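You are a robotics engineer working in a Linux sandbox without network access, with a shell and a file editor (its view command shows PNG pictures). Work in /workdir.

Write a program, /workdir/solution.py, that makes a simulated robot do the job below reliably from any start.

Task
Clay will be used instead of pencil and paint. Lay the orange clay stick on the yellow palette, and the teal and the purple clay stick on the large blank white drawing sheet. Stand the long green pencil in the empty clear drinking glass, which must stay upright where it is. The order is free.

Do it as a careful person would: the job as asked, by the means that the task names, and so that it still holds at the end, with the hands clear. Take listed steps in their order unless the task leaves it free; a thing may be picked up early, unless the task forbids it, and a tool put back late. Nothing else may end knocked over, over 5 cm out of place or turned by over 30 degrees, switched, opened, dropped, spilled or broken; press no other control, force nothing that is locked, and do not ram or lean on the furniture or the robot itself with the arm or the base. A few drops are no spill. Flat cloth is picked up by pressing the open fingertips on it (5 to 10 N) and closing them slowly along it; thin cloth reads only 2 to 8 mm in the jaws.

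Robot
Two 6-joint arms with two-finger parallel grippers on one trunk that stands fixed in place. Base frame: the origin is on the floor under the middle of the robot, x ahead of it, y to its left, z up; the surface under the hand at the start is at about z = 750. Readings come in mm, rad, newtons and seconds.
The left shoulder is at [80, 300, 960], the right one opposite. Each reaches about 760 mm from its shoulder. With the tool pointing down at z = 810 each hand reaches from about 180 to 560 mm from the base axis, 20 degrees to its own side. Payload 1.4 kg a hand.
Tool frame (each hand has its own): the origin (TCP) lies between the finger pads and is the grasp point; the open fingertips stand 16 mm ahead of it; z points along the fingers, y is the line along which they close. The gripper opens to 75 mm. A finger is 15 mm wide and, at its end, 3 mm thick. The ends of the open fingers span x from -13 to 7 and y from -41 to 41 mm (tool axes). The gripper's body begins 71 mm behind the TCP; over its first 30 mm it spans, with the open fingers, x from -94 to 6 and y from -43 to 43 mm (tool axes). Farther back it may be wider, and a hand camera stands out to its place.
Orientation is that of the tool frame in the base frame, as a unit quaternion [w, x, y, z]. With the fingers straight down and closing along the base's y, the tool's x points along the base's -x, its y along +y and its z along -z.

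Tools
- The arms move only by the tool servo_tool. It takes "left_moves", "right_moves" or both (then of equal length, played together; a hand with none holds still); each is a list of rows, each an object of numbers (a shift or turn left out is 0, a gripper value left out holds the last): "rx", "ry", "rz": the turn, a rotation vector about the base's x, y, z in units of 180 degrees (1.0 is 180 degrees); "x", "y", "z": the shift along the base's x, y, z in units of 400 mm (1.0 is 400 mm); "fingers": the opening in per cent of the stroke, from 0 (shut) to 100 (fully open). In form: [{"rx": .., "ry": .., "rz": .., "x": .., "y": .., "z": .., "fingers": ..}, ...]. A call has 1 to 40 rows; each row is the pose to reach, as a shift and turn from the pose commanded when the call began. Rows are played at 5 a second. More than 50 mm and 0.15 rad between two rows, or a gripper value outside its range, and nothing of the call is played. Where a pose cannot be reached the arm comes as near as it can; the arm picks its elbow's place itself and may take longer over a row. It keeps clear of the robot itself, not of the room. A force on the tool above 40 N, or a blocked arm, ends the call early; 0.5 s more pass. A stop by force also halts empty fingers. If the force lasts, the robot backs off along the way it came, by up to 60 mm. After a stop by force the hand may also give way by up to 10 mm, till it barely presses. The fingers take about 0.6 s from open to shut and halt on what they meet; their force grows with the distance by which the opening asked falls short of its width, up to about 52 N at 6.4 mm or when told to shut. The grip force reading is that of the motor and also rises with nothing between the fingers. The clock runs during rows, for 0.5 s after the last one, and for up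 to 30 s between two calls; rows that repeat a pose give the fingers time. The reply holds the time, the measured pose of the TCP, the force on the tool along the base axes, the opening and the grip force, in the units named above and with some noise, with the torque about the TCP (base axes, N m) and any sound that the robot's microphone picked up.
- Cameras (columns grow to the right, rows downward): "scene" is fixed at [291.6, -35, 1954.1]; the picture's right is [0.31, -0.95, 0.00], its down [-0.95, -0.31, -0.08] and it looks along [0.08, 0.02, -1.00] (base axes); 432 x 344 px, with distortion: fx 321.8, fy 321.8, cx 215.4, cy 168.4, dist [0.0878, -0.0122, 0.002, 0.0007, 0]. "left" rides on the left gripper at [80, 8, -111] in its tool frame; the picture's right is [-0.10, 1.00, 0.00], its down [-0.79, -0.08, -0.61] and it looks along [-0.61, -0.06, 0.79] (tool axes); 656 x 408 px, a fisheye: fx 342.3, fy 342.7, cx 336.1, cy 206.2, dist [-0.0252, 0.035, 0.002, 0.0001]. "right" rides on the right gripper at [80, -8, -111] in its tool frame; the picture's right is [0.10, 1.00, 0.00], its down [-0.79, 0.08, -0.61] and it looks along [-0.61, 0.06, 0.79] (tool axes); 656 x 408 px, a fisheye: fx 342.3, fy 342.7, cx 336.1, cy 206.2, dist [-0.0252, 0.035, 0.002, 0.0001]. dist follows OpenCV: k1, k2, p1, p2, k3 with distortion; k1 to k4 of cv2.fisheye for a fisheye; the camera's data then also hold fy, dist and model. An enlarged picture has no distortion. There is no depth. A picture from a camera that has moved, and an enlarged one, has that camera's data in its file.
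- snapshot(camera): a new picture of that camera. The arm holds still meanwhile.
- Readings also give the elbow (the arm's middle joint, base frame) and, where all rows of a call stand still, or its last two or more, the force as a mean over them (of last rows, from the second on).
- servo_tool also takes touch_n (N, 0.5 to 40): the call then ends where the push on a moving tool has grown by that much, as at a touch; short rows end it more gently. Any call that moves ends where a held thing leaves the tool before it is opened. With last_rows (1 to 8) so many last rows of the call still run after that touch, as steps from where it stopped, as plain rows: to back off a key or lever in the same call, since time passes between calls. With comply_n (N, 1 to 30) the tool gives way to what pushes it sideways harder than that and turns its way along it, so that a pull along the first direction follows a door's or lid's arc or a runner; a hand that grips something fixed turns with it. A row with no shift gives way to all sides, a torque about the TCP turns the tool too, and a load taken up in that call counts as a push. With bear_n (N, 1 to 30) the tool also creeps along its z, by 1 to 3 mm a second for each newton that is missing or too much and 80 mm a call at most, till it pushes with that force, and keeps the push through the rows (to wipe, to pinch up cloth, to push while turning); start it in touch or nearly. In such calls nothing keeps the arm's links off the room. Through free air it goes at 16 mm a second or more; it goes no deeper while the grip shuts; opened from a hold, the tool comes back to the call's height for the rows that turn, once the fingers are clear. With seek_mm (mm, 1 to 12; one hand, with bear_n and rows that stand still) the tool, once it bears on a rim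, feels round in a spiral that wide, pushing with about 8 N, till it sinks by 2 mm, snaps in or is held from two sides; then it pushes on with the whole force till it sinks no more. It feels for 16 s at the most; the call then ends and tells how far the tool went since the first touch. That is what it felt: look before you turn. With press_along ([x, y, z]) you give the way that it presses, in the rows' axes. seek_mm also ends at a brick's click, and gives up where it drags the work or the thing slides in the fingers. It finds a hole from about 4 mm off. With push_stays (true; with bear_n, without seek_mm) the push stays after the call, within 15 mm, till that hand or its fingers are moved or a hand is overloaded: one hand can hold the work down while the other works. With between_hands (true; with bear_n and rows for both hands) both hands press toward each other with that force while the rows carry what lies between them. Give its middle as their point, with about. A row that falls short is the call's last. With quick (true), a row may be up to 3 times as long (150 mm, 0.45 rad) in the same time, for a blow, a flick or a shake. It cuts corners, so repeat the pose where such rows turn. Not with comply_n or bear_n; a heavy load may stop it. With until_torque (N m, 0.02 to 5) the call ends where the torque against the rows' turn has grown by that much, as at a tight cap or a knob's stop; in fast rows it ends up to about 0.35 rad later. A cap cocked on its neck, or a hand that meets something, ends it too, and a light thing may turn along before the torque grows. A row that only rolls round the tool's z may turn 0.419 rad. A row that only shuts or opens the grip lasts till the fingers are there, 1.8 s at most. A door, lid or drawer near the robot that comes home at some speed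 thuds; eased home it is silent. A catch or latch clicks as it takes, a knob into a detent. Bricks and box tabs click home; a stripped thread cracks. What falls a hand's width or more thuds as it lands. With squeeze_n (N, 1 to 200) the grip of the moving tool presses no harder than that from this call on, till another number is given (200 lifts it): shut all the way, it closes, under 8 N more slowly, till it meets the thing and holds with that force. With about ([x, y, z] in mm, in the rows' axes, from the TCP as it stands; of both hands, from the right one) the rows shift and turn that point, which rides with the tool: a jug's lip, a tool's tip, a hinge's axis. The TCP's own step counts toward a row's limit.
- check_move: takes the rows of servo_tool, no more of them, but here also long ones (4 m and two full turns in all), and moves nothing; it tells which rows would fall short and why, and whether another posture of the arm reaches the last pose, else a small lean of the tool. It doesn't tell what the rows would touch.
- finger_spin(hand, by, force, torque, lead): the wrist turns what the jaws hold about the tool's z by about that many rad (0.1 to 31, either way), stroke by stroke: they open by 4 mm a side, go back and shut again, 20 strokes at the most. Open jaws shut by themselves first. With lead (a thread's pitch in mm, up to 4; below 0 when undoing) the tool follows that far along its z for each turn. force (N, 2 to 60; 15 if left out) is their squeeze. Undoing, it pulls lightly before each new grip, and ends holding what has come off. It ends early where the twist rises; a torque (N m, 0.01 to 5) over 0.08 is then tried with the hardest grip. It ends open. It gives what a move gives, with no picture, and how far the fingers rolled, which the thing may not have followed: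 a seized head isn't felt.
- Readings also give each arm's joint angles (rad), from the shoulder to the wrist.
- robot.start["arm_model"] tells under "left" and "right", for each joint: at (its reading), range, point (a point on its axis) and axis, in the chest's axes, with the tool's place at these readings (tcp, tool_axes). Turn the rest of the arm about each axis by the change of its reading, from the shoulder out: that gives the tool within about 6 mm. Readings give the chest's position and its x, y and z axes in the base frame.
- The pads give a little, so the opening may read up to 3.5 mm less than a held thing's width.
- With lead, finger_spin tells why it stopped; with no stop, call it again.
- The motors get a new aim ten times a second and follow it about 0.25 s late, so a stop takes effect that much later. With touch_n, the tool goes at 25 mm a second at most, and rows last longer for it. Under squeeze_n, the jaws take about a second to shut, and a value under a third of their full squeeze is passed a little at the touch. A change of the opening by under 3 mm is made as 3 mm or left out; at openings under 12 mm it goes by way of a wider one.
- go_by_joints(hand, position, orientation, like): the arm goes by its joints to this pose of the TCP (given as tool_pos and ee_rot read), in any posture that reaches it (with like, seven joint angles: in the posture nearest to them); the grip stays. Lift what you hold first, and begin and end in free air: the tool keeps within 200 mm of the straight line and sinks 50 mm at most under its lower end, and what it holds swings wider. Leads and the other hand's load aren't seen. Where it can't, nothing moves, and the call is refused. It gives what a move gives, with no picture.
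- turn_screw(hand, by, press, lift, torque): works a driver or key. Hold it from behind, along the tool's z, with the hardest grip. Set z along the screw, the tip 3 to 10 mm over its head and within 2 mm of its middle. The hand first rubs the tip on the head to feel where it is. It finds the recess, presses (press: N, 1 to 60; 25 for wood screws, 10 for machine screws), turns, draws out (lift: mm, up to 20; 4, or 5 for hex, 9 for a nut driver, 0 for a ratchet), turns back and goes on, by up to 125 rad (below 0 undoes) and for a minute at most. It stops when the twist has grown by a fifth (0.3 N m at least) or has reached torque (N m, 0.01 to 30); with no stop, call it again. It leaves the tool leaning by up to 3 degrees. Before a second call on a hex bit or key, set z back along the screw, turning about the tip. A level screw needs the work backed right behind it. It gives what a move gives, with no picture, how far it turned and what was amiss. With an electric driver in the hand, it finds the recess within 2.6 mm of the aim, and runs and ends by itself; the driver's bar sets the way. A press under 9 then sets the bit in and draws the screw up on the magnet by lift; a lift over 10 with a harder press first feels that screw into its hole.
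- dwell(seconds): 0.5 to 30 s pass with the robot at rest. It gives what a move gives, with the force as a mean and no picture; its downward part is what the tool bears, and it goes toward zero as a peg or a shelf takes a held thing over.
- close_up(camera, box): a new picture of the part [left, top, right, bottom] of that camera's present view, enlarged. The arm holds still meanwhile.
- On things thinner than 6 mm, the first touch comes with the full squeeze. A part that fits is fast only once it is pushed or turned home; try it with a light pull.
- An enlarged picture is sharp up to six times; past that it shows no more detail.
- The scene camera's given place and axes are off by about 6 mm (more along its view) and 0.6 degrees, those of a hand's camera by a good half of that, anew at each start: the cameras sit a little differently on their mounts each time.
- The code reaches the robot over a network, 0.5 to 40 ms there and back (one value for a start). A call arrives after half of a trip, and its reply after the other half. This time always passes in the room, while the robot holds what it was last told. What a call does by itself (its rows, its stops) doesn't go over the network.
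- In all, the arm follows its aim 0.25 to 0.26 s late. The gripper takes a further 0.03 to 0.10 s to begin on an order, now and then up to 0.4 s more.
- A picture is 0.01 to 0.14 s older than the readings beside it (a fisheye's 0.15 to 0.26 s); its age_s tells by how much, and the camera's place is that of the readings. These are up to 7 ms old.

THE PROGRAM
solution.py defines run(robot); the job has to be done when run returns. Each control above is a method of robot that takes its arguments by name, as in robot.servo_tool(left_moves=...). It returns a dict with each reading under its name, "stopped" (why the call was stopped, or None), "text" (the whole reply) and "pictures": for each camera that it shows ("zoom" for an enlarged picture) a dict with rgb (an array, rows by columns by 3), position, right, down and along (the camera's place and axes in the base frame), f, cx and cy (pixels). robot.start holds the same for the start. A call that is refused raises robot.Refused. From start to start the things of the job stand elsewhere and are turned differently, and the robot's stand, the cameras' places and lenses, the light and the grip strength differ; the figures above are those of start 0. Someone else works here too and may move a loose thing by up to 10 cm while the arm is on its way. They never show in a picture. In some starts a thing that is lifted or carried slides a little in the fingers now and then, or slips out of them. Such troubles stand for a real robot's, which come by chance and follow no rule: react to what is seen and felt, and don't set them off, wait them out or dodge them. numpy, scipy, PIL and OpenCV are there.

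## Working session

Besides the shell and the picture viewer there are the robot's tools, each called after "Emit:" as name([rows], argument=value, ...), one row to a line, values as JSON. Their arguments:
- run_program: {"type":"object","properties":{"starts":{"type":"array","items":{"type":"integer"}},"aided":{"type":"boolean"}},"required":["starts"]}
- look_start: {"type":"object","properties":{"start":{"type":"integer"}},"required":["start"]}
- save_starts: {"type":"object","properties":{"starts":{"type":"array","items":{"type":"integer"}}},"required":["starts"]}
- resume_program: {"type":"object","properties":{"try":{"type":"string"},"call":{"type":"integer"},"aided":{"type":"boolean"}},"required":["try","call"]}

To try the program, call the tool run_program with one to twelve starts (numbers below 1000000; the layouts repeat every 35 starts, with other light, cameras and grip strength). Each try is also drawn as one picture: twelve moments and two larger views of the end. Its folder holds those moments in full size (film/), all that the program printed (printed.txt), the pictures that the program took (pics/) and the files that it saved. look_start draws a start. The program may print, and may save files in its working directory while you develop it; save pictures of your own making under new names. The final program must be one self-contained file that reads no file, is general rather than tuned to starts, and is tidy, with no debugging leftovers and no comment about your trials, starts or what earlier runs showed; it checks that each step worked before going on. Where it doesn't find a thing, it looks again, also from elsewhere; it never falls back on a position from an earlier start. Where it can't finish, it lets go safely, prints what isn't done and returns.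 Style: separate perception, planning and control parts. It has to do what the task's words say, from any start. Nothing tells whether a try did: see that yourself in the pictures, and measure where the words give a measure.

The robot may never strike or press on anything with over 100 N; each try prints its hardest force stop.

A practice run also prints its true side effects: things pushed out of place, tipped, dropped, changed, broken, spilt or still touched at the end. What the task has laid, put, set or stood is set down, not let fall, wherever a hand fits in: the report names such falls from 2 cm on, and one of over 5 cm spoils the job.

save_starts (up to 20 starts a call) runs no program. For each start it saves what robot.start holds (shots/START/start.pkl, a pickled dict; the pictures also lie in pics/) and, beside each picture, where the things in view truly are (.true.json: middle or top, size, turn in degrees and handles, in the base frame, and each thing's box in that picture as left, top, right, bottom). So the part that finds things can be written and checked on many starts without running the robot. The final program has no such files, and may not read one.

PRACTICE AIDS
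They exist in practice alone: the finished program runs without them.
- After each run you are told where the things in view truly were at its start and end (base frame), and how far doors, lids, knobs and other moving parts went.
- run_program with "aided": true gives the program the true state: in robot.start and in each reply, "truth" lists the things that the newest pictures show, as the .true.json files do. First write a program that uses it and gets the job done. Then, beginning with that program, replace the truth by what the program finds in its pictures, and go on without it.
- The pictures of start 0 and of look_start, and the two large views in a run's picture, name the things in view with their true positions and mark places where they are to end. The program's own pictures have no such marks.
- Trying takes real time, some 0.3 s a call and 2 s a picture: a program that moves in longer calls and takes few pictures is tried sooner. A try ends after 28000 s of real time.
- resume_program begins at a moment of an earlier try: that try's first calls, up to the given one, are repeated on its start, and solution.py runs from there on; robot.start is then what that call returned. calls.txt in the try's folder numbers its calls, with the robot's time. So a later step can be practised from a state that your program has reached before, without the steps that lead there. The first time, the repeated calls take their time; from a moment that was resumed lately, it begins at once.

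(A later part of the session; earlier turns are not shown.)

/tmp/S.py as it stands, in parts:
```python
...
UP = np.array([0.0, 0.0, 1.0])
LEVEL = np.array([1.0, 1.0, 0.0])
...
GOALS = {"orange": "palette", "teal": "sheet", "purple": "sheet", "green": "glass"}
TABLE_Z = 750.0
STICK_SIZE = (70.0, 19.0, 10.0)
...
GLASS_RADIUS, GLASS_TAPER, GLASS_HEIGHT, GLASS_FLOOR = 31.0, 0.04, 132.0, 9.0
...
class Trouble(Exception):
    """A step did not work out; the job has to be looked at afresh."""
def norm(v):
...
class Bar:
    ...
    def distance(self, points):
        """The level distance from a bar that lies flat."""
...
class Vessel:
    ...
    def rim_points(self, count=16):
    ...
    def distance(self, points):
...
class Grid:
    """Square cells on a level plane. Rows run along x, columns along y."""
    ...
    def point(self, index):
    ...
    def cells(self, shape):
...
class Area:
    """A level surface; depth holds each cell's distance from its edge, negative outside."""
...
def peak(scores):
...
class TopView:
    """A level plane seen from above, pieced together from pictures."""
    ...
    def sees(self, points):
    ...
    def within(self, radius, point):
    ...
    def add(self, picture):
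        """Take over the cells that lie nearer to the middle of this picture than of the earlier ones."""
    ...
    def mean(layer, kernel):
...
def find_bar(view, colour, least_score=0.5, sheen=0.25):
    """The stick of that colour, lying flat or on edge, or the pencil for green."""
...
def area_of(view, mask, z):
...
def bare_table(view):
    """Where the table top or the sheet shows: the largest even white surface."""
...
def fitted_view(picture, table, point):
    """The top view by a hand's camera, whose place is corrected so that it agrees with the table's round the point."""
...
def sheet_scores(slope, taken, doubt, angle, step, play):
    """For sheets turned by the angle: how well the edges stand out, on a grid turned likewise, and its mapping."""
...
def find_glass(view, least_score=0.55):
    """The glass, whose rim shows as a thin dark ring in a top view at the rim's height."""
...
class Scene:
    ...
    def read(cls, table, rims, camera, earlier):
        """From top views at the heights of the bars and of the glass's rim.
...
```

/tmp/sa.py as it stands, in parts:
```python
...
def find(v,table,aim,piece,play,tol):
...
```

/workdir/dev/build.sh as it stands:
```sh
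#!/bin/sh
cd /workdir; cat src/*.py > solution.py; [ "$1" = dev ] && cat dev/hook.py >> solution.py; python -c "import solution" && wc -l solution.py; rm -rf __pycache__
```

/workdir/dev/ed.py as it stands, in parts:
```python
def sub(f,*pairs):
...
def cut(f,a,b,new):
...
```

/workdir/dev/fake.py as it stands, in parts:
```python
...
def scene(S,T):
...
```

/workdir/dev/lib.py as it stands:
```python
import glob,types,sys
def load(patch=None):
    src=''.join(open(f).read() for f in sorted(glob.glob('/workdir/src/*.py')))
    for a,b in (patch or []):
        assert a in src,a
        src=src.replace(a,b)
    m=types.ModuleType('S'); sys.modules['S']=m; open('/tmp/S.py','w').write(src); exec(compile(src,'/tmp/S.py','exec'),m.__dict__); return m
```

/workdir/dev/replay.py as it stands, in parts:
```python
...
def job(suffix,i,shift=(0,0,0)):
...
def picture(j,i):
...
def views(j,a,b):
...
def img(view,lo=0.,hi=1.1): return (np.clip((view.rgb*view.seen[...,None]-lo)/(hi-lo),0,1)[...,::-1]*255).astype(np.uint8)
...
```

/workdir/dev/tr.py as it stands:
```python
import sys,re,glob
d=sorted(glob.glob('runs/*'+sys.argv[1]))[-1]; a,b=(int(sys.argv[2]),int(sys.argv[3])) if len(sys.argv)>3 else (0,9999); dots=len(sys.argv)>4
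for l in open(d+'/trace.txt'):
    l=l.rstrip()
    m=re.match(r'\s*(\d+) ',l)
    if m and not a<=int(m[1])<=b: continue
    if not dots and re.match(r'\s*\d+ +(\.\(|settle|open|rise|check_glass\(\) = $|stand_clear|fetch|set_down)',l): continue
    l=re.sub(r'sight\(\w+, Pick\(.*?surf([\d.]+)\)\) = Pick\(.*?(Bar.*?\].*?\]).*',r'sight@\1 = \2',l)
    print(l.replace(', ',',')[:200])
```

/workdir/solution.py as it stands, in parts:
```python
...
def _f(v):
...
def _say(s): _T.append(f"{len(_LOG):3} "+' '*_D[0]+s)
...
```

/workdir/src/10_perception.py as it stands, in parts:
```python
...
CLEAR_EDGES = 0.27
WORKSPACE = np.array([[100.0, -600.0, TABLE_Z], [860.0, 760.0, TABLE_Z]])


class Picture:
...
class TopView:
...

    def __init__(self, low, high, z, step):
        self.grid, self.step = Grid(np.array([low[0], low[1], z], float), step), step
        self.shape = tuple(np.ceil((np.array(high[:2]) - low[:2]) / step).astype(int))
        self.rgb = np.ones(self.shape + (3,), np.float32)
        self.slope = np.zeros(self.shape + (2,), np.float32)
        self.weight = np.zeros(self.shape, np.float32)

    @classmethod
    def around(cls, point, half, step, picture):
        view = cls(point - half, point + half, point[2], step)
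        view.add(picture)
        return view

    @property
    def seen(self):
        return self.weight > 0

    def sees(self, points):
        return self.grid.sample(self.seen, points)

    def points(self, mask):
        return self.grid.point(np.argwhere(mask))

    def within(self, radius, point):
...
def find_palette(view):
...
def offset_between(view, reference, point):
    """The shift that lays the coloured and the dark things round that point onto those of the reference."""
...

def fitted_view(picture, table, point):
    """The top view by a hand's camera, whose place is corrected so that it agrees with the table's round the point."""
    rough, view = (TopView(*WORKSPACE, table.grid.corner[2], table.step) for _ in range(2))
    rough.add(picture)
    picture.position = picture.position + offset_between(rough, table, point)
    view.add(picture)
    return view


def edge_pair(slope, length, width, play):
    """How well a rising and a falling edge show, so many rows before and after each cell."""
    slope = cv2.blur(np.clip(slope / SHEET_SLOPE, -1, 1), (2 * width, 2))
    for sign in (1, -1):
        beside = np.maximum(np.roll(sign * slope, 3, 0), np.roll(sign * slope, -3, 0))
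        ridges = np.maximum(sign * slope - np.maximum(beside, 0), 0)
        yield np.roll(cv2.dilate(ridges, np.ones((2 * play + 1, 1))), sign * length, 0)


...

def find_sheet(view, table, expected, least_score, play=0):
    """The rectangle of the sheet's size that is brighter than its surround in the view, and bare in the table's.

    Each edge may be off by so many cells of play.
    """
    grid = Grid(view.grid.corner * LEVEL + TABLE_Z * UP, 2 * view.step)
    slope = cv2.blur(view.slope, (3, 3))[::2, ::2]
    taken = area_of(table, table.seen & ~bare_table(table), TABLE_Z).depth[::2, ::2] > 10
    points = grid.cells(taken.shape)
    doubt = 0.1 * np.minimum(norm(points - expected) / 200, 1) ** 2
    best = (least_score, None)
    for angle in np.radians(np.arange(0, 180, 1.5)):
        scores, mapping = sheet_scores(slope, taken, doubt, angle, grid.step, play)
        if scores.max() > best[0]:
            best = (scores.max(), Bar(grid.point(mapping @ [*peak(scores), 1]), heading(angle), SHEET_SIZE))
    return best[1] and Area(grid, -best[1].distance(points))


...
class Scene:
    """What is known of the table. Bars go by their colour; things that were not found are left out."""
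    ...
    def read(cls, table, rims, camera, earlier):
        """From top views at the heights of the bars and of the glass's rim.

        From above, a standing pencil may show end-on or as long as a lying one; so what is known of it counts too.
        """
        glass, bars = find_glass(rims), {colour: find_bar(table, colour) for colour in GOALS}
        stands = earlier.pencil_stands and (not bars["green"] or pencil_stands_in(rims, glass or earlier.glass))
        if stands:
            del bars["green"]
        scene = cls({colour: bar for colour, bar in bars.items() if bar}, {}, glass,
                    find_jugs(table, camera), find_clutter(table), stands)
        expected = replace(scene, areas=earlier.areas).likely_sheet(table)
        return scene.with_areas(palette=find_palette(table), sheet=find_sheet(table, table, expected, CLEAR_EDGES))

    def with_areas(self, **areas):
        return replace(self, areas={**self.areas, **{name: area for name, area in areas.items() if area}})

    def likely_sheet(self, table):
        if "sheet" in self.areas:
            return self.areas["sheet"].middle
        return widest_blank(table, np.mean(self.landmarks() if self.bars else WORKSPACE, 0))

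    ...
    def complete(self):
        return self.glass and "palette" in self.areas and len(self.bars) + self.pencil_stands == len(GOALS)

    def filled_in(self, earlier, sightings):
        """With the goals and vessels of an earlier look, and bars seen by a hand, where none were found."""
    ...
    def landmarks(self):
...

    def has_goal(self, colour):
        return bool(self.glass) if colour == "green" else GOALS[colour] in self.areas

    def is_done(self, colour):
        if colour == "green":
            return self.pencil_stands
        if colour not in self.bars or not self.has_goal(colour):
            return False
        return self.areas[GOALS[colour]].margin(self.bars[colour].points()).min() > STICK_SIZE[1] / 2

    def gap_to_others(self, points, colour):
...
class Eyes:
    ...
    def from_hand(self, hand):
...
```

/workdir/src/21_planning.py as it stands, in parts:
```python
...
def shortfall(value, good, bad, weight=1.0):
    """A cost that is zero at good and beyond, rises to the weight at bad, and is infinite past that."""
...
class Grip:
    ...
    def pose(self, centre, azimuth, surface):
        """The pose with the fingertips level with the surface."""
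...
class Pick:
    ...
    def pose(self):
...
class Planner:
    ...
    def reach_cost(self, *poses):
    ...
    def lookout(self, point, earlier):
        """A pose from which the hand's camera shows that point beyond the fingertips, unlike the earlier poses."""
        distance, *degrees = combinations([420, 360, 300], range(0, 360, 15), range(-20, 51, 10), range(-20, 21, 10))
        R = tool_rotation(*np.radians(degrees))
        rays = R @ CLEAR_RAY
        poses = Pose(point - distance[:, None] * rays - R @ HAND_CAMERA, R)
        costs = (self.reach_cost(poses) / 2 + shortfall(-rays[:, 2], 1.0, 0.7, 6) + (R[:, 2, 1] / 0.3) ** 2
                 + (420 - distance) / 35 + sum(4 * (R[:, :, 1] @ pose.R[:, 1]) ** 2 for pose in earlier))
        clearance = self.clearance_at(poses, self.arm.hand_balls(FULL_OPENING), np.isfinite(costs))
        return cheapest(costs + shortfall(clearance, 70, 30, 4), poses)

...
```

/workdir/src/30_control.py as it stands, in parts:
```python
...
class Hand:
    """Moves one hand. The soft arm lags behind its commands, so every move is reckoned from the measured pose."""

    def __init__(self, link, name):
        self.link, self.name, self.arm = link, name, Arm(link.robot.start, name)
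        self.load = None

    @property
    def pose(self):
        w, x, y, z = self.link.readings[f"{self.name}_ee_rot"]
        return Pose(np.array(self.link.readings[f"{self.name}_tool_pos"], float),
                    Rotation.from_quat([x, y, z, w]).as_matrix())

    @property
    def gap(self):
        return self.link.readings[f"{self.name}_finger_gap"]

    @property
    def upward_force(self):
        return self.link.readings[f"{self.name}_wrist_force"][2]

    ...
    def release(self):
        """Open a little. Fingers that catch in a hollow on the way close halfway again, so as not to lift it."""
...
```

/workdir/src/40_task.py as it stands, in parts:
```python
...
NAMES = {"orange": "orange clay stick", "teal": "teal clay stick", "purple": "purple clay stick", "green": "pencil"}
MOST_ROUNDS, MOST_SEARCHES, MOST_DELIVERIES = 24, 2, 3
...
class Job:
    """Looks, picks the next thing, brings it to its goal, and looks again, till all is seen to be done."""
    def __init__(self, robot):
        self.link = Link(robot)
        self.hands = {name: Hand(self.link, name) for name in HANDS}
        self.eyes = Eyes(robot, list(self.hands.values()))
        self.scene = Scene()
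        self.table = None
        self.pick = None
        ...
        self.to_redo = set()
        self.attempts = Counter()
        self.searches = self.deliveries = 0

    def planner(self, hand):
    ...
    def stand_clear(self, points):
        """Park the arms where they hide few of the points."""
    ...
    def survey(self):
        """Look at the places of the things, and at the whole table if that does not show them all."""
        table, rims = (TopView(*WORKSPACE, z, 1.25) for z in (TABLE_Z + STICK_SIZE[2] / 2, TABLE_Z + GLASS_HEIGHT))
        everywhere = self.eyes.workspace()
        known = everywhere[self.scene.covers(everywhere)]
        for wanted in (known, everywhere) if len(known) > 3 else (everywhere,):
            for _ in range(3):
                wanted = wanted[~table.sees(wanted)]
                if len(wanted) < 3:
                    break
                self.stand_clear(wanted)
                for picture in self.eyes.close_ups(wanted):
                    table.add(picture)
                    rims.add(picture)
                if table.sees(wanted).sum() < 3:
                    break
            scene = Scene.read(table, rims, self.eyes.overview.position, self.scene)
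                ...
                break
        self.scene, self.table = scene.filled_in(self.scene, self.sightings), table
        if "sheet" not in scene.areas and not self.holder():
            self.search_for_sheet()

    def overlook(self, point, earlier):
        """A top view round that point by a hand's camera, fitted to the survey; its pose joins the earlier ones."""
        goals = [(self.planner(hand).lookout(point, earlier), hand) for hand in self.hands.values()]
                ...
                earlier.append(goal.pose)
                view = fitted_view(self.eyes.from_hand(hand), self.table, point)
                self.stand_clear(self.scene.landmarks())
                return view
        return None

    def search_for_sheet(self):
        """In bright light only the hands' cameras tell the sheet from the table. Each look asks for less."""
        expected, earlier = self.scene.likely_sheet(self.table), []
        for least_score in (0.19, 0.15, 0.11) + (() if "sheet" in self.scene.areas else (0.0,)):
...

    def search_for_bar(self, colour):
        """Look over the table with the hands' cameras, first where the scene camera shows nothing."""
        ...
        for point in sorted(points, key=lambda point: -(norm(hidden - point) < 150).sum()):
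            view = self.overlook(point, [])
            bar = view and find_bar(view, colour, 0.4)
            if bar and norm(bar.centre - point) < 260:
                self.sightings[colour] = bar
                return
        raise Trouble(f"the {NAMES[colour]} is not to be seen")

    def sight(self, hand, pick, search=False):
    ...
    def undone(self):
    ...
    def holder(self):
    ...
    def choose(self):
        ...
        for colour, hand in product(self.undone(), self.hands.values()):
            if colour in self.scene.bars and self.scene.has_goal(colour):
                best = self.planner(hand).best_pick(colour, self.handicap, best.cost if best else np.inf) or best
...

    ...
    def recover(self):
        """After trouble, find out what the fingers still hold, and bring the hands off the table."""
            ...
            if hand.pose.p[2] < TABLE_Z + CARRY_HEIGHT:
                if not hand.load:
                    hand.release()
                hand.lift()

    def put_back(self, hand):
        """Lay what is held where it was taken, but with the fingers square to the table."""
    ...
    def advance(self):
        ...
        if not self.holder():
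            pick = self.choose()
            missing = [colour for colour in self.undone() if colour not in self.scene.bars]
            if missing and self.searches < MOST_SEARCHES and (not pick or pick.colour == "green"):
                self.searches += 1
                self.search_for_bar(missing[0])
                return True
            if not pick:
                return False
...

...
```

```bash
cd /workdir && python dev/tr.py 015_start165 230 420 | grep "choose\|FAULT\|!! \|grip(\|travel\|stands=\|touch_down\|  = -\?[0-9]\|measure\|Bar.*low" | cut -c1-175 | uniq | head -48; python dev/tr.py 015_start57 | grep "FAULT sheet\|stands=" | cut -c1-150
```

```text
230  grip(Bar[14.0,0.0,22.5][0.91,0.0,0.41]) =  gap 18.8 F 4.3
234 FAULT palette [66.2,-74.3,0.0]
234  travel(right,P[354.0,-389.7,813.9]tilt24)
235   = 0
236  !! the spot on the palette has changed
245  =  te[439.0,110.0] pu[487.0,185.0] gr[503.0,-6.0] pa[297.0,-367.0] sh[450.0,128.0] V[593.8,-122.5] V[620.5,-374.4] stands=False
245  travel(right,P[303.5,-336.0,813.9]tilt24)
246   = 0
248   touch_down(P[303.5,-336.0,781.9]tilt24,2.0,3.0)
255    = -1.5
266  =  or[306.0,-355.0] te[439.0,110.0] pu[487.0,185.0] gr[503.0,-6.0] pa[268.0,-343.0] sh[450.0,128.0] V[593.8,-122.5] V[617.6,-374.3] stands=False
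266 choose() = Pick(green,left,cost41.0,c79,Bar[502.6,-6.4,755.0][-0.73,-0.68,-0.0],s62 p0 r7 y0 m13 surf750.0)
266 FAULT green [52.6,0.3,0.0] Pick(green,left,cost51.6,c53,Bar[555.2,-6.1,755.0][-0.73,-0.68,-0.0],s62 p0 r13 y0 m13 surf750.0)
267  travel(left,P[499.8,-32.4,845.8]tilt13)
268   = 0
277   =  gr[503.0,-6.0] or[306.0,-355.0] te[439.0,110.0] pu[487.0,185.0] pa[268.0,-343.0] sh[450.0,128.0] V[593.8,-122.5] V[617.6,-374.5] stands=False
277  !! things round the pencil are not where they were
284  =  gr[502.0,-7.0] or[306.0,-355.0] te[439.0,110.0] pu[487.0,185.0] pa[268.0,-343.0] sh[447.0,128.0] V[593.8,-122.5] V[617.7,-374.5] stands=False
284 choose() = Pick(green,left,cost41.0,c78,Bar[502.3,-6.7,755.0][-0.73,-0.68,-0.0],s62 p0 r7 y0 m13 surf750.0)
285  travel(left,P[452.7,-39.2,847.4]tilt7)
286   = 0
292  touch_down(P[448.5,-46.5,766.1]tilt7,4.5,25.0)
300   = 2.4
304  touch_down(P[451.1,-44.7,768.9]tilt7,4.5,25.0)
314   = 0.2
316  grip(Bar[59.4,0.0,12.5][1.0,0.0,0.0]) =  gap 6.1 F 20.9
319    !! a move was stopped: stopped in row 6 (left hand): the held thing left the tool; the commanded pose is now the measured one
319   !! a move was stopped: stopped in row 6 (left hand): the held thing left the tool; the commanded pose is now the measured one
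319  !! a move was stopped: stopped in row 6 (left hand): the held thing left the tool; the commanded pose is now the measured one
331  =  or[299.0,-352.0] te[435.0,105.0] pu[479.0,181.0] gr[486.0,4.0] pa[262.0,-340.0] sh[444.0,121.0] V[587.5,-120.0] V[611.3,-372.1] stands=False
331 choose() = Pick(green,left,cost39.3,c71,Bar[486.4,3.7,755.0][-0.74,-0.67,-0.0],s62 p-12 r0 y0 m13 surf750.0)
332  travel(left,P[430.5,-47.0,848.8]tilt12)
333   = 0
338  touch_down(P[438.8,-38.2,768.4]tilt12,4.5,25.0)
354   = -2.4
355  grip(Bar[56.5,0.0,27.2][0.98,0.0,0.21]) =  gap 6.7 F 36.6
359  FAULT glass [3.6,-99.4,0.0]
359   travel(left,P[522.5,-209.9,1069.7]tilt95,P[522.5,-209.9,1069.7]tilt95,P[580.0,-138.1,1062.1]tilt101,P[520.7,-215.4,1069.0]tilt98)
360     !! a move was stopped: stopped in row 4 (left hand): the held thing left the tool; the commanded pose is now the measured one
360    !! a move was stopped: stopped in row 4 (left hand): the held thing left the tool; the commanded pose is now the measured one
360   !! a move was stopped: stopped in row 4 (left hand): the held thing left the tool; the commanded pose is now the measured one
360  !! a move was stopped: stopped in row 4 (left hand): the held thing left the tool; the commanded pose is now the measured one
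369  =  or[296.0,-350.0] te[431.0,106.0] pu[475.0,182.0] gr[467.0,4.0] pa[258.0,-338.0] sh[440.0,124.0] V[583.8,-117.5] V[607.9,-369.8] stands=False
369 choose() = Pick(green,left,cost41.9,c76,Bar[466.6,3.5,755.0][-0.73,-0.68,-0.0],s62 p-12 r0 y0 m13 surf750.0)
370  travel(left,P[411.2,-47.6,848.8]tilt12)
371   = 0
377  touch_down(P[422.6,-39.5,768.5]tilt12,4.5,25.0)
385   = -2.5
 15  =  or[473.0,214.0] te[390.0,455.0] pu[157.0,584.0] gr[467.0,252.0] pa[363.0,-8.0] sh[222.0,384.0] V[533.8,356.2] V[684.6,137.2] stands=False
 27   =  pu[157.0,584.0] or[473.0,214.0] te[390.0,455.0] gr[467.0,252.0] pa[363.0,-8.0] sh[219.0,396.0] V[533.8,356.2] V[684.5,137.2] stands=False
 39  =  pu[157.0,584.0] or[473.0,214.0] te[390.0,455.0] gr[467.0,252.0] pa[363.0,-8.0] sh[211.0,392.0] V[533.8,356.2] V[684.5,137.3] stands=False
 60 FAULT sheet [72.2,-38.8,0.0]
 85  =  or[491.0,231.0] te[408.0,472.0] pu[301.0,424.0] gr[485.0,269.0] pa[381.0,9.0] sh[301.0,371.0] V[551.2,373.8] V[702.4,154.5] stands=False
101   =  or[491.0,231.0] te[408.0,472.0] pu[301.0,424.0] gr[485.0,269.0] pa[380.0,9.0] sh[301.0,371.0] V[551.2,373.8] V[702.3,154.4] stands=False
114  =  or[491.0,231.0] te[408.0,472.0] pu[301.0,424.0] gr[485.0,269.0] pa[381.0,9.0] sh[301.0,371.0] V[551.2,373.8] V[702.4,154.4] stands=False
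166  =  or[340.0,20.0] te[400.0,486.0] pu[293.0,438.0] gr[476.0,283.0] pa[373.0,23.0] sh[293.0,385.0] V[542.5,387.5] V[694.3,168.4] stands=False
182   =  te[400.0,486.0] or[340.0,20.0] pu[293.0,438.0] gr[476.0,283.0] pa[372.0,23.0] sh[293.0,385.0] V[542.5,387.5] V[694.2,168.2] stands=False
195  =  te[400.0,486.0] or[340.0,20.0] pu[293.0,438.0] gr[476.0,283.0] pa[372.0,23.0] sh[293.0,385.0] V[542.5,387.5] V[694.2,168.3] stands=False
244  =  or[342.0,11.0] te[307.0,337.0] pu[293.0,425.0] gr[478.0,274.0] pa[375.0,14.0] sh[295.0,376.0] V[545.0,378.8] V[696.3,159.3] stands=False
261   =  gr[478.0,274.0] or[342.0,11.0] te[307.0,337.0] pu[293.0,425.0] pa[375.0,14.0] sh[295.0,376.0] V[545.0,378.8] V[696.4,159.3] stands=False
274  =  gr[478.0,274.0] or[342.0,11.0] te[307.0,337.0] pu[293.0,425.0] pa[375.0,14.0] sh[295.0,376.0] V[545.0,378.8] V[696.5,159.4] stands=False
319  =  or[350.0,17.0] te[315.0,343.0] pu[301.0,431.0] pa[382.0,20.0] sh[303.0,382.0] V[552.5,385.0] V[704.2,165.4] stands=False
356  =  or[350.0,17.0] te[315.0,343.0] pu[301.0,431.0] pa[382.0,20.0] sh[303.0,382.0] V[552.5,385.0] V[704.3,165.4] stands=True
```

View /workdir/runs/015_start165/film.png

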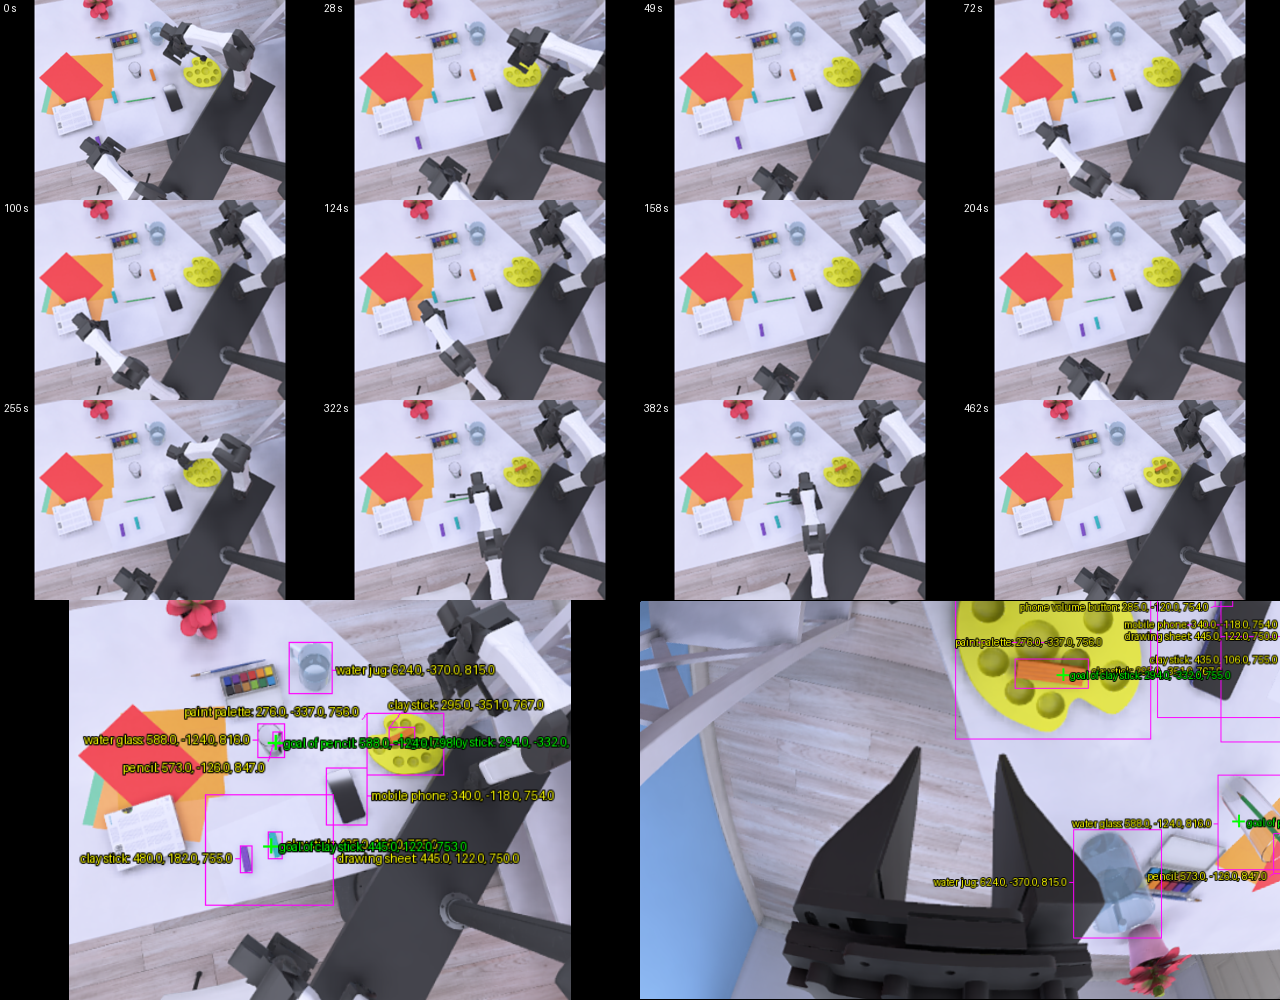

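```bash
cd /workdir && python dev/tr.py 015_start57 60 120 | grep "survey\|search\|overlook\|TopView" | cut -c1-120 | head -20; cat dev/replay.py; ls runs/015_start57/pics | sed -n 30,50p | tr '\n' ' '
```

```text
 72 survey()
 78  search_for_sheet()
 78   overlook([300.9,370.6,750.0],list)
 80    = TopView
 80   overlook([300.9,370.6,750.0],list)
 83    = TopView
 83   overlook([300.9,370.6,750.0],list)
 85    = TopView
 88  survey()
 94   search_for_sheet()
 94    overlook([300.9,370.6,750.0],list)
 96     = TopView
 96    overlook([300.9,370.6,750.0],list)
 99     = TopView
 99    overlook([300.9,370.6,750.0],list)
101     = TopView
101 survey()
107  search_for_sheet()
107   overlook([300.9,370.6,750.0],list)
109    = TopView
"""rebuild survey views from a run's log"""
import sys; sys.path[:0]=['/workdir','/workdir/dev']
import numpy as np,cv2,pickle
import solution as S
from pics import run
class FakeRobot:
    Refused=RuntimeError
    def __init__(s,suffix):
        s.L,s.pic,s.state=run(suffix); n=int(suffix.split('start')[1]); s.start=pickle.load(open(f'/workdir/shots/{n%35}/start.pkl','rb'))
def job(suffix,i,shift=(0,0,0)):
    r=FakeRobot(suffix); j=S.Job(r); j.link.readings=r.state(i); j.eyes.shift=np.array(shift,float); return j
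def picture(j,i):
    r=j.link.robot; j.link.readings=r.state(i)
    if r.L[i][0]=='snapshot':
        r.snapshot=lambda **k:{'pictures':{k['camera']:r.pic(i)}}; return j.eyes.from_hand(j.hands[r.L[i][1]['camera']])
    r.close_up=lambda **k:{'pictures':{'zoom':r.pic(i)}}
    return j.eyes._without_arms(j.eyes._enlarge(np.array([100,100]),2.5),14)
def views(j,a,b):
    table,rims=(S.TopView(*S.WORKSPACE,z,1.25) for z in (755,882))
    for i in range(a,b):
        if j.link.robot.L[i][0]=='close_up': p=picture(j,i); table.add(p); rims.add(p)
    return table,rims,p.position
def img(view,lo=0.,hi=1.1): return (np.clip((view.rgb*view.seen[...,None]-lo)/(hi-lo),0,1)[...,::-1]*255).astype(np.uint8)
def cached(n,M=S):
    ds,cam=pickle.load(open(f'/tmp/views/{n}.pkl','rb')); out=[]
    for d,z in zip(ds,(755,882)):
        v=M.TopView(*M.WORKSPACE,z,1.25); g=v.grid; v.__dict__.update(d); v.grid=g; out.append(v)
    return (*out,cam)
def cached_starts():
    import glob; return sorted(int(f.split('/')[-1][:-4]) for f in glob.glob('/tmp/views/*.pkl'))
028_zoom.png 029_zoom.json 029_zoom.png 030_zoom.json 030_zoom.png 033_left.json 033_left.png 037_zoom.json 037_zoom.png 038_zoom.json 038_zoom.png 039_zoom.json 039_zoom.png 040_zoom.json 040_zoom.png 041_zoom.json 041_zoom.png 044_left.json 044_left.png 048_left.json 048_left.png 
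```

```bash
cd /workdir && cat > /tmp/sh.py <<'E'
import sys; sys.path[:0]=['/workdir/dev']
from replay import *
j=job('015_start57',72); L=j.link.robot.L
print([(i,L[i][0][:4]) for i in range(72,86)])
T,R,cam=views(j,73,78)
exp=np.array([300.9,370.6,750.])-[17.4,17.6,0]; true=np.array([217-6.,409-23.,750]); ims=[]
def scores(view,expected,play=3):
    grid=S.Grid(view.grid.corner*S.LEVEL+750*S.UP,2*view.step); slope=cv2.blur(view.slope,(3,3))[::2,::2]
    taken=S.area_of(T,T.seen&~S.bare_table(T),750).depth[::2,::2]>10; pts=grid.cells(taken.shape)
    doubt=0.1*np.minimum(S.norm(pts-expected)/200,1)**2; out=[]
    for a in np.radians(np.arange(0,180,1.5)):
        sc,m=S.sheet_scores(slope,taken,doubt,a,grid.step,play); out.append((round(float(sc.max()),3),round(np.degrees(a)),np.round(grid.point(m@[*S.peak(sc),1])[:2]).tolist()))
    return max(out)
for i in range(78,86):
    if L[i][0]=='snapshot':
        v=S.fitted_view(picture(j,i),T,exp); print(i,scores(v,exp),scores(v,true)); ims.append(img(v,.75,1.1)[0:400,500:1088])
ims.append(img(T,.75,1.1)[0:400,500:1088])
cv2.imwrite('viz/a.png',np.vstack([np.hstack(ims[:2]),np.hstack(ims[2:4])]))
E
python /tmp/sh.py
```

```text
[(72, 'serv'), (73, 'clos'), (74, 'clos'), (75, 'clos'), (76, 'clos'), (77, 'clos'), (78, 'serv'), (79, 'snap'), (80, 'serv'), (81, 'snap'), (82, 'serv'), (83, 'serv'), (84, 'snap'), (85, 'serv')]
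79 (0.089, 174, [255.0, 364.0]) (0.088, 93, [223.0, 373.0])
81 (0.126, 94, [220.0, 372.0]) (0.141, 94, [205.0, 371.0])
84 (0.088, 114, [298.0, 332.0]) (0.09, 94, [217.0, 372.0])
```

View /workdir/viz/a.png

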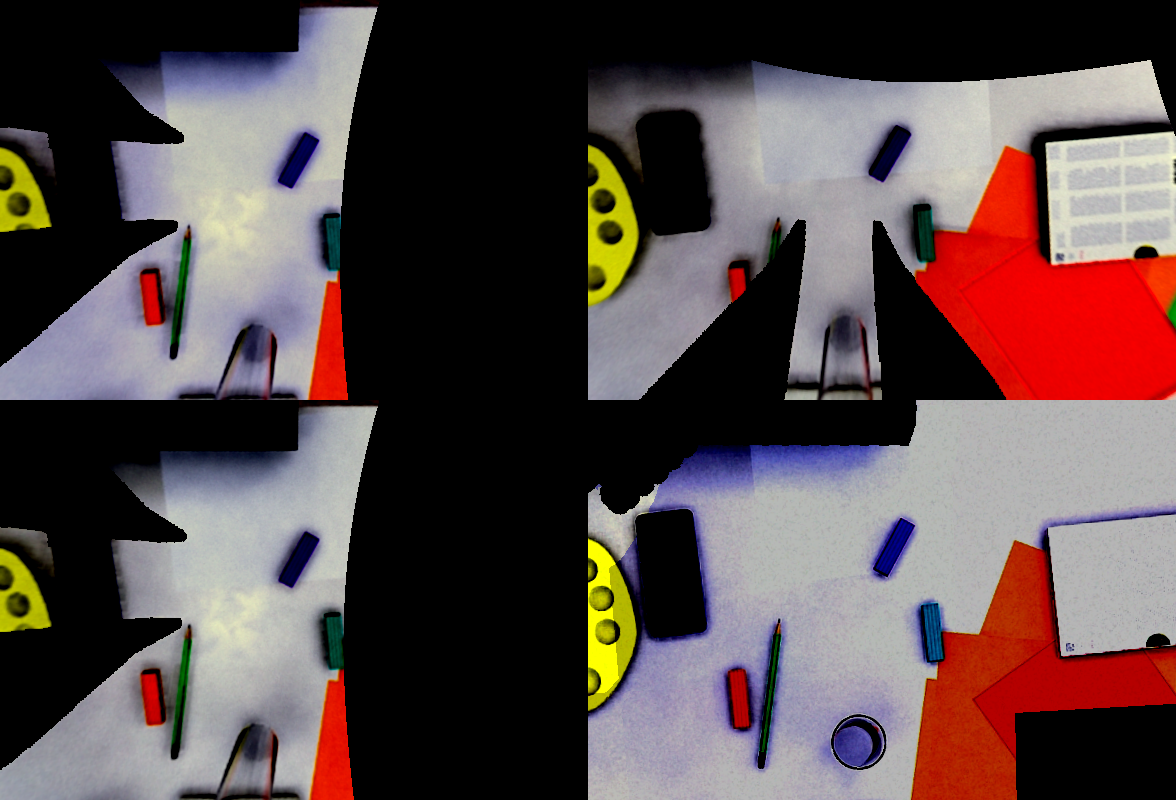

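```bash
cd /workdir && python - <<'E'
import sys; sys.path.insert(0,'dev')
from ed import *
sub('10_perception.py',('''def find_sheet(view, table, expected, least_score, play=0):
    """The rectangle of the sheet's size that is brighter than its surround in the view, and bare in the table's.

    Each edge may be off by so many cells of play.
    """''','''def find_sheet(view, table, expected, play=0):
    """Score and area of the sheet: a rectangle that is brighter than its surround in the view, and bare in the table's.

    Each edge may be off by so many cells of play.
    """'''),
('''    best = (least_score, None)
    for angle in np.radians(np.arange(0, 180, 1.5)):''','''    best = (-np.inf, None)
    for angle in np.radians(np.arange(0, 180, 1.5)):'''),
('''    return best[1] and Area(grid, -best[1].distance(points))''','''    return best[0], Area(grid, -best[1].distance(points))'''),
('''        expected = replace(scene, areas=earlier.areas).likely_sheet(table)
        return scene.with_areas(palette=find_palette(table), sheet=find_sheet(table, table, expected, CLEAR_EDGES))
''','''        score, sheet = find_sheet(table, table, replace(scene, areas=earlier.areas).likely_sheet(table))
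        return scene.with_areas(palette=find_palette(table), sheet=sheet if score > CLEAR_EDGES else None)
'''),
('.min() > STICK_SIZE[1] / 2\n','.min() > STICK_SIZE[1] / 2 + 4\n'))
cut('40_task.py','''        expected, earlier = self.scene.likely_sheet''','    def search_for_bar','''        expected, earlier, finds = self.scene.likely_sheet(self.table), [], []
        for least_score in (0.19, 0.15, 0.11) + (() if "sheet" in self.scene.areas else (0.0,)):
            view = self.overlook(expected, earlier)
            if not view:
                return
            finds.append(find_sheet(view, self.table, expected, play=3))
            score, sheet = max(finds, key=lambda find: find[0])
            if score > least_score:
                self.scene = self.scene.with_areas(sheet=sheet)
                return

''')
sub('21_planning.py',('''        costs = (self.reach_cost(poses) / 2 + shortfall(-rays[:, 2], 1.0, 0.7, 6) + (R[:, 2, 1] / 0.3) ** 2
                 + (420 - distance) / 35 + sum(4 * (R[:, :, 1] @ pose.R[:, 1]) ** 2 for pose in earlier))
''','''        likeness = [(R[:, :, 1] @ pose.R[:, 1]) ** 2 for pose in earlier]
        costs = (self.reach_cost(poses) / 2 + shortfall(-rays[:, 2], 1.0, 0.7, 6) + (R[:, 2, 1] / 0.3) ** 2
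                 + (420 - distance) / 35 + sum(3 * like + 3 * like ** 6 for like in likeness))
'''))
E
grep -n "find_sheet" src/*.py dev/*.py | cut -c1-140; cat dev/t_scene.py | head -30; ls /tmp/views | wc -l
```

```text
src/10_perception.py:404:def find_sheet(view, table, expected, play=0):
src/10_perception.py:474:        score, sheet = find_sheet(table, table, replace(scene, areas=earlier.areas).likely_sheet(table))
src/40_task.py:89:            finds.append(find_sheet(view, self.table, expected, play=3))
import sys,time; sys.path.insert(0,'dev')
from replay import cached,cached_starts
from data import *; import lib,cv2,fake
from multiprocessing import Pool
S=lib.load([("\n    return best[1]","\n    SC.append(round(float(best[0]),2))\n    return best[1]")]); S.SC=[]
def one(s):
    T=truth(s); V,Rm,cam=cached(s,S); S.SC.clear(); o=[]; t0=time.time()
    sc=S.Scene.read(V,Rm,cam,S.Scene()); t1=time.time()
    for n,k in (('orange','orange'),('teal','teal'),('purple','purple'),('green','pencil')):
        b=sc.bars.get(n); o.append(f"{n[:2]}{np.round(b.centre-T[k]['centre'])[:2].astype(int)}{b.size[1]:.0f}" if b else n[:2]+' -')
    for n,f in(('paint palette','palette'),('drawing sheet','sheet')):
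        a=sc.areas.get(f); o.append(f"{n[:2]}{np.round(a.middle-T[n]['centre'])[:2].astype(int)}" if a else n[:2]+' -')
    g=sc.glass; o.append(f"gl{np.round(g.foot-T['water glass']['centre'])[:2].astype(int)}" if g else 'gl -')
    return f"{s} {' '.join(o)} j{len(sc.jugs)} {'STANDS' if sc.pencil_stands else ''}{S.SC} {t1-t0:.1f}s"
if __name__=='__main__': print('\n'.join(Pool(2).map(one,[int(a) for a in sys.argv[1:]] or cached_starts())))
24
```

```bash
cd /workdir && dev/build.sh dev && cat > dev/t_marg.py <<'E'
import sys,glob,re; sys.path[:0]=['/workdir/dev']
from replay import *
import lib
from multiprocessing import Pool
M=lib.load([("\n    return best[1]\n","\n    SC.append(round(float(best[0]),2))\n    return best[1]\n"),("    return best[1] and fit_bar","    SC.append(round(float(best[0]),2))\n    return best[1] and fit_bar")]); M.SC=[]
def one(d):
    suf=d[5:]; j=job(suf,0); L=j.link.robot.L
    first=[i for i,e in enumerate(L) if e[0]=='snapshot'][0]
    T,R,cam=views(j,0,first); M.SC.clear()
    g=M.find_glass(R,0.1); [M.find_bar(T,c,0.1) for c in M.GOALS]; sc=list(M.SC)
    R.weight[R.within(50,g.foot)]=0; M.SC.clear(); M.find_glass(R,0.1)
    p=M.find_palette(T)
    return suf[4:],sc,M.SC[0],round(p.depth.max()) if p else None
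if __name__=='__main__':
    r=Pool(2).map(one,[d for d in sorted(glob.glob('runs/01*_start*')) if d>'runs/'+sys.argv[1]])
    a=np.array([x[1]+[x[2],x[3] or 0] for x in r]); print('glass or te pu gr falseglass palette'); print(np.sort(a,0)[:5]); print(np.sort(a,0)[-3:]); print([r[i][0] for i in a.argmin(0)],len(r))
E
time python dev/t_marg.py 011
```

```text
1855 solution.py
glass or te pu gr falseglass palette
[[ 0.73  0.94  0.99  0.99  0.93  0.28 83.  ]
 [ 0.74  0.99  0.99  0.99  0.93  0.28 84.  ]
 [ 0.75  0.99  0.99  0.99  0.95  0.28 84.  ]
 [ 0.75  1.    0.99  0.99  0.95  0.28 84.  ]
 [ 0.76  1.    0.99  1.    0.95  0.29 84.  ]]
[[ 0.85  1.    1.    1.    0.99  0.42 87.  ]
 [ 0.85  1.    1.    1.    0.99  0.46 87.  ]
 [ 0.86  1.    1.    1.    1.    0.51 89.  ]]
['start106', 'start70', 'start70', 'start93', 'start76', 'start57', 'start91'] 41
real	1m8.526s
user	1m58.271s
sys	0m4.301s
```

```bash
cd /workdir && cat > /tmp/hg.py <<'E'
import sys,re; sys.path[:0]=['/workdir/dev']
from replay import *
import lib
M=lib.load([("\n    return best[1]\n","\n    SC.append(round(float(best[0]),2))\n    return best[1]\n")]); M.SC=[]
for suf in ('015_start57','012_start101','014_start112','011_start57'):
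    j=job(suf,0); L=j.link.robot.L; first=[i for i,e in enumerate(L) if e[0]=='snapshot'][0]
    T,R,cam=views(j,0,first); g=M.find_glass(R); pal=M.find_palette(T)
    tr=open(f'runs/{suf}/trace.txt').read(); idx=[int(m) for m in re.findall(r'^ *(\d+) +overlook',tr,re.M)][:4]
    for i in idx:
        k=next(k for k in range(i,i+6) if L[k][0]=='snapshot'); p=picture(j,k); v=M.fitted_view(p,T,g.foot)
        V=M.TopView(*M.WORKSPACE,882,1.25); V.add(p); M.SC.clear(); f=M.find_glass(V,0.1); q=M.find_palette(v)
        print(suf,k,'seen',V.sees(g.rim_points()).mean(),M.SC,np.round(f.foot-g.foot)[:2] if f else None,'pal',v.sees(pal.middle),np.round(q.middle-pal.middle)[:2] if q else None)
E
python /tmp/hg.py
```

```text
015_start57 13 seen 0.375 [0.46] [-6. -9.] pal False None
015_start57 25 seen 0.0 [0.36] [-366.   22.] pal False None
015_start57 34 seen 0.5625 [0.43] [-222. -179.] pal False None
015_start57 37 seen 1.0 [0.31] [-124.  -34.] pal True [39. 18.]
012_start101 140 seen 0.5 [0.64] [ -6. -11.] pal False None
012_start101 156 seen 0.625 [0.84] [ -8. -11.] pal False None
012_start101 209 seen 1.0 [0.38] [151.  19.] pal True [  1. -25.]
012_start101 212 seen 0.375 [0.32] [ 70. -76.] pal True [-12. -13.]
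011_start57 13 seen 0.375 [0.47] [ -5. -10.] pal False None
011_start57 57 seen 1.0 [0.45] [-215. -124.] pal False None
011_start57 60 seen 0.5 [0.28] [-284. -184.] pal True [-1. 25.]
011_start57 63 seen 1.0 [0.46] [22. -9.] pal False None
```

```bash
cd /workdir && python - <<'E'
import sys; sys.path.insert(0,'dev')
from ed import *
sub('10_perception.py',
('''[860.0, 760.0, TABLE_Z]])
''','''[860.0, 760.0, TABLE_Z]])
BAR_LEVEL, RIM_LEVEL = TABLE_Z + STICK_SIZE[2] / 2, TABLE_Z + GLASS_HEIGHT
'''),
('''    def __init__(self, low, high, z, step):
''','''    def __init__(self, low, high, z, step, pictures):
'''),
('''        self.weight = np.zeros(self.shape, np.float32)

    @classmethod
    def around(cls, point, half, step, picture):
        view = cls(point - half, point + half, point[2], step)
        view.add(picture)
        return view
''','''        self.weight = np.zeros(self.shape, np.float32)
        for picture in pictures:
            self.add(picture)

    @classmethod
    def whole(cls, z, *pictures):
        return cls(*WORKSPACE, z, 1.25, pictures)

    @classmethod
    def around(cls, point, half, step, picture):
        return cls(point - half, point + half, point[2], step, [picture])
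'''),
('''    def with_areas(self, **areas):''','''    @classmethod
    def glimpse(cls, picture, point):
        """The bars, the palette and the glass, as far as a hand's camera shows them round that point."""
        table, rims = (TopView.around(point * LEVEL + z * UP, 280, 1.25, picture) for z in (BAR_LEVEL, RIM_LEVEL))
        bars = {colour: find_bar(table, colour, 0.4) for colour in GOALS}
        scene = cls({colour: bar for colour, bar in bars.items() if bar}, {}, find_glass(rims))
        return scene.with_areas(palette=find_palette(table))

    def with_areas(self, **areas):'''),
('''    def has_goal(self, colour):
        return bool(self.glass) if colour == "green" else GOALS[colour] in self.areas
''','''    def has(self, *names):
        return {*names} <= {*self.bars, *self.areas, *(["glass"] if self.glass else [])}
'''),
('''        if colour not in self.bars or not self.has_goal(colour):
''','''        if not self.has(colour, GOALS[colour]):
'''),
('''        return self.glass and "palette" in self.areas and len(self.bars) + self.pencil_stands == len(GOALS)
''','''        return self.has("glass", "palette") and len(self.bars) + self.pencil_stands == len(GOALS)
'''))
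cut('10_perception.py','def fitted_view(','def edge_pair(','')
sub('40_task.py',
('''        table, rims = (TopView(*WORKSPACE, z, 1.25) for z in (TABLE_Z + STICK_SIZE[2] / 2, TABLE_Z + GLASS_HEIGHT))
''','''        table, rims = TopView.whole(BAR_LEVEL), TopView.whole(RIM_LEVEL)
'''),
('''        """A top view round that point by a hand's camera, fitted to the survey; its pose joins the earlier ones."""''',
'''        """A picture of that point by a hand's camera, fitted to the survey; its pose joins the earlier ones."""'''),
('''                view = fitted_view(self.eyes.from_hand(hand), self.table, point)
                self.stand_clear(self.scene.landmarks())
                return view
''','''                picture = self.eyes.from_hand(hand)
                picture.position += offset_between(TopView.whole(BAR_LEVEL, picture), self.table, point)
                self.stand_clear(self.scene.landmarks())
                return picture
'''),
('''            view = self.overlook(expected, earlier)
            if not view:
                return
            finds.append(find_sheet(view, self.table, expected, play=3))
''','''            picture = self.overlook(expected, earlier)
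            if not picture:
                return
            finds.append(find_sheet(TopView.whole(BAR_LEVEL, picture), self.table, expected, play=3))
'''),
('    def search_for_bar(self, colour):','    def search_for(self, name):'),
('''            view = self.overlook(point, [])
            bar = view and find_bar(view, colour, 0.4)
            if bar and norm(bar.centre - point) < 260:
                self.sightings[colour] = bar
                return
        raise Trouble(f"the {NAMES[colour]} is not to be seen")
''','''            picture = self.overlook(point, [])
            glimpse = picture and Scene.glimpse(picture, point)
            if glimpse and glimpse.has(name):
                self.scene = self.scene.filled_in(glimpse, {})
                self.sightings.update({colour: bar for colour, bar in glimpse.bars.items() if colour == name})
                return
        raise Trouble(f"the {NAMES.get(name, name)} is not to be seen")
'''),
('if colour in self.scene.bars and self.scene.has_goal(colour):','if self.scene.has(colour, GOALS[colour]):'),
('''        self.attempts = Counter()
        self.searches = self.deliveries = 0
''','''        self.attempts, self.searches = Counter(), Counter()
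        self.deliveries = 0
'''),
('''            pick = self.choose()
            missing = [colour for colour in self.undone() if colour not in self.scene.bars]
            if missing and self.searches < MOST_SEARCHES and (not pick or pick.colour == "green"):
                self.searches += 1
                self.search_for_bar(missing[0])
                return True
''','''            for name in ("glass", "palette", *self.undone()):
                if not self.scene.has(name) and self.searches[name] < MOST_SEARCHES:
                    self.searches[name] += 1
                    self.search_for(name)
                    return True
            pick = self.choose()
'''),
('if "sheet" not in scene.areas and','if not scene.has("sheet") and'),
('(() if "sheet" in self.scene.areas else (0.0,))','(() if self.scene.has("sheet") else (0.0,))'))
sub('10_perception.py',('        if "sheet" in self.areas:\n','        if self.has("sheet"):\n'))
E
sed -i 's/search_for_bar/search_for/' dev/hook.py; sed -i 's/S.TopView(\*S.WORKSPACE,z,1.25)/S.TopView.whole(z)/; s/M.TopView(\*M.WORKSPACE,z,1.25)/M.TopView.whole(z)/' dev/replay.py
grep -n "has_goal\|fitted_view\|TopView(" src/*.py; dev/build.sh dev; sed -n '/def advance/,$p' src/40_task.py
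```

```text
1861 solution.py
    def advance(self):
        """Bring one thing to its goal; False if there is no way to begin."""
        if not self.holder():
            for name in ("glass", "palette", *self.undone()):
                if not self.scene.has(name) and self.searches[name] < MOST_SEARCHES:
                    self.searches[name] += 1
                    self.search_for(name)
                    return True
            pick = self.choose()
            if not pick:
                return False
            self.deliveries = 0
            self.fetch(pick)
        self.deliveries += 1
        if self.deliveries > MOST_DELIVERIES or self.planner(self.holder()).finish_cost(self.pick) == np.inf:
            self.attempts[self.pick.kind] += 1
            self.put_back(self.holder())
        else:
            (self.stand_pencil if self.pick.colour == "green" else self.lay_stick)(self.holder())
        self.to_redo.discard(self.pick.colour)
        return True

    def work(self):
        idle = 0
        for _ in range(MOST_ROUNDS):
            try:
                self.recover()
                self.survey()
                if not self.holder() and not self.undone():
                    return
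                idle = 0 if self.advance() else idle + 1
                if idle > 1:
                    return
            except Trouble as trouble:
                print(f"Looking again, as {trouble}.")

    def wind_up(self):
        """Put back what is still held, take the hands away, and tell what is not done."""
        try:
            self.recover()
            if self.holder():
                self.put_back(self.holder())
            self.stand_clear(self.scene.landmarks())
        except Trouble as trouble:
            print(f"Could not clear away, as {trouble}.")
        for colour in self.undone():
            print(f"Not done: the {NAMES[colour]} has not been seen at the {GOALS[colour]}.")


def run(robot):
    job = Job(robot)
    job.raise_hands()
    job.work()
    job.wind_up()
```

```bash
cd /workdir && python - <<'E'
import sys; sys.path.insert(0,'dev')
from ed import *
sub('30_control.py',('''    @property
    def upward_force(self):''','''    @property
    def squeezes(self):
        return self.link.readings[f"{self.name}_gripper_force"] > 1.0

    @property
    def upward_force(self):'''))
sub('40_task.py',('''                if not hand.load:
                    hand.release()
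''','''                if hand.squeezes and not hand.load:
                    hand.release()
'''),
('''            glimpse = picture and Scene.glimpse(picture, point)
            if glimpse and glimpse.has(name):
''','''            if not picture:
                continue
            if name == "green" and self.scene.pencil_stands and shows_pencil_in(picture, self.scene.glass):
                self.to_redo.discard(name)
                return
            glimpse = Scene.glimpse(picture, point)
            if glimpse.has(name):
'''),
('''        try:
            self.recover()
            if self.holder():
                self.put_back(self.holder())
            self.stand_clear(self.scene.landmarks())
        except Trouble as trouble:
            print(f"Could not clear away, as {trouble}.")
''','''        for _ in range(3):
            try:
                self.recover()
                if self.holder():
                    self.put_back(self.holder())
                self.stand_clear(self.scene.landmarks())
                break
            except Trouble as trouble:
                print(f"Could not clear away, as {trouble}.")
'''))
E
cat > dev/faults2.py <<'E'

# ---- fault injection (dev only): blind scene camera, failing steps
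_blind={'glass','palette','teal'}; _n=Counter()
_read=Scene.read.__func__
def _read2(cls,*a):
    s=_read(cls,*a)
    return replace(s,glass=None if 'glass' in _blind else s.glass,areas={k:v for k,v in s.areas.items() if k not in _blind},bars={k:v for k,v in s.bars.items() if k not in _blind})
Scene.read=classmethod(_read2)
_sf=Job.search_for
def _sf2(j,name):
    try: _sf(j,name); _say(f"FOUND {name}: {_f(j.scene)} {[_f(b) for b in j.sightings.values()]}")
    finally: _blind.discard(name)
Job.search_for=_sf2
_lay=Job.lay_stick
def _lay2(j,h):
    if j.pick.colour=='orange':
        _n['o']+=1
        if _n['o']<=3: raise Trouble('FAULT lay')
    _lay(j,h)
    if j.pick.colour=='orange' and _n['o']==4: _n['redo']=1
Job.lay_stick=_lay2
_un=Job.undone
def _un2(j):
    if _n['redo']==1: _n['redo']=2; j.to_redo.add('orange'); _say('FAULT redo orange')
    return _un(j)
Job.undone=_un2
_td=Hand.touch_down
def _td2(h,goal,*a):
    r=_td(h,goal,*a)
    if goal.p[2]>850 and not _n['g']: _n['g']=1; return 30.
    return r
Hand.touch_down=_td2
_sp=shows_pencil_in
def shows_pencil_in(*a):
    _n['s']+=1; r=_sp(*a); _say(f'shows {r}'); return r and _n['s']>1
E
dev/build.sh dev && cat dev/faults2.py >> solution.py && python -c "import solution"; rm -rf __pycache__
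```

```text
1872 solution.py
```

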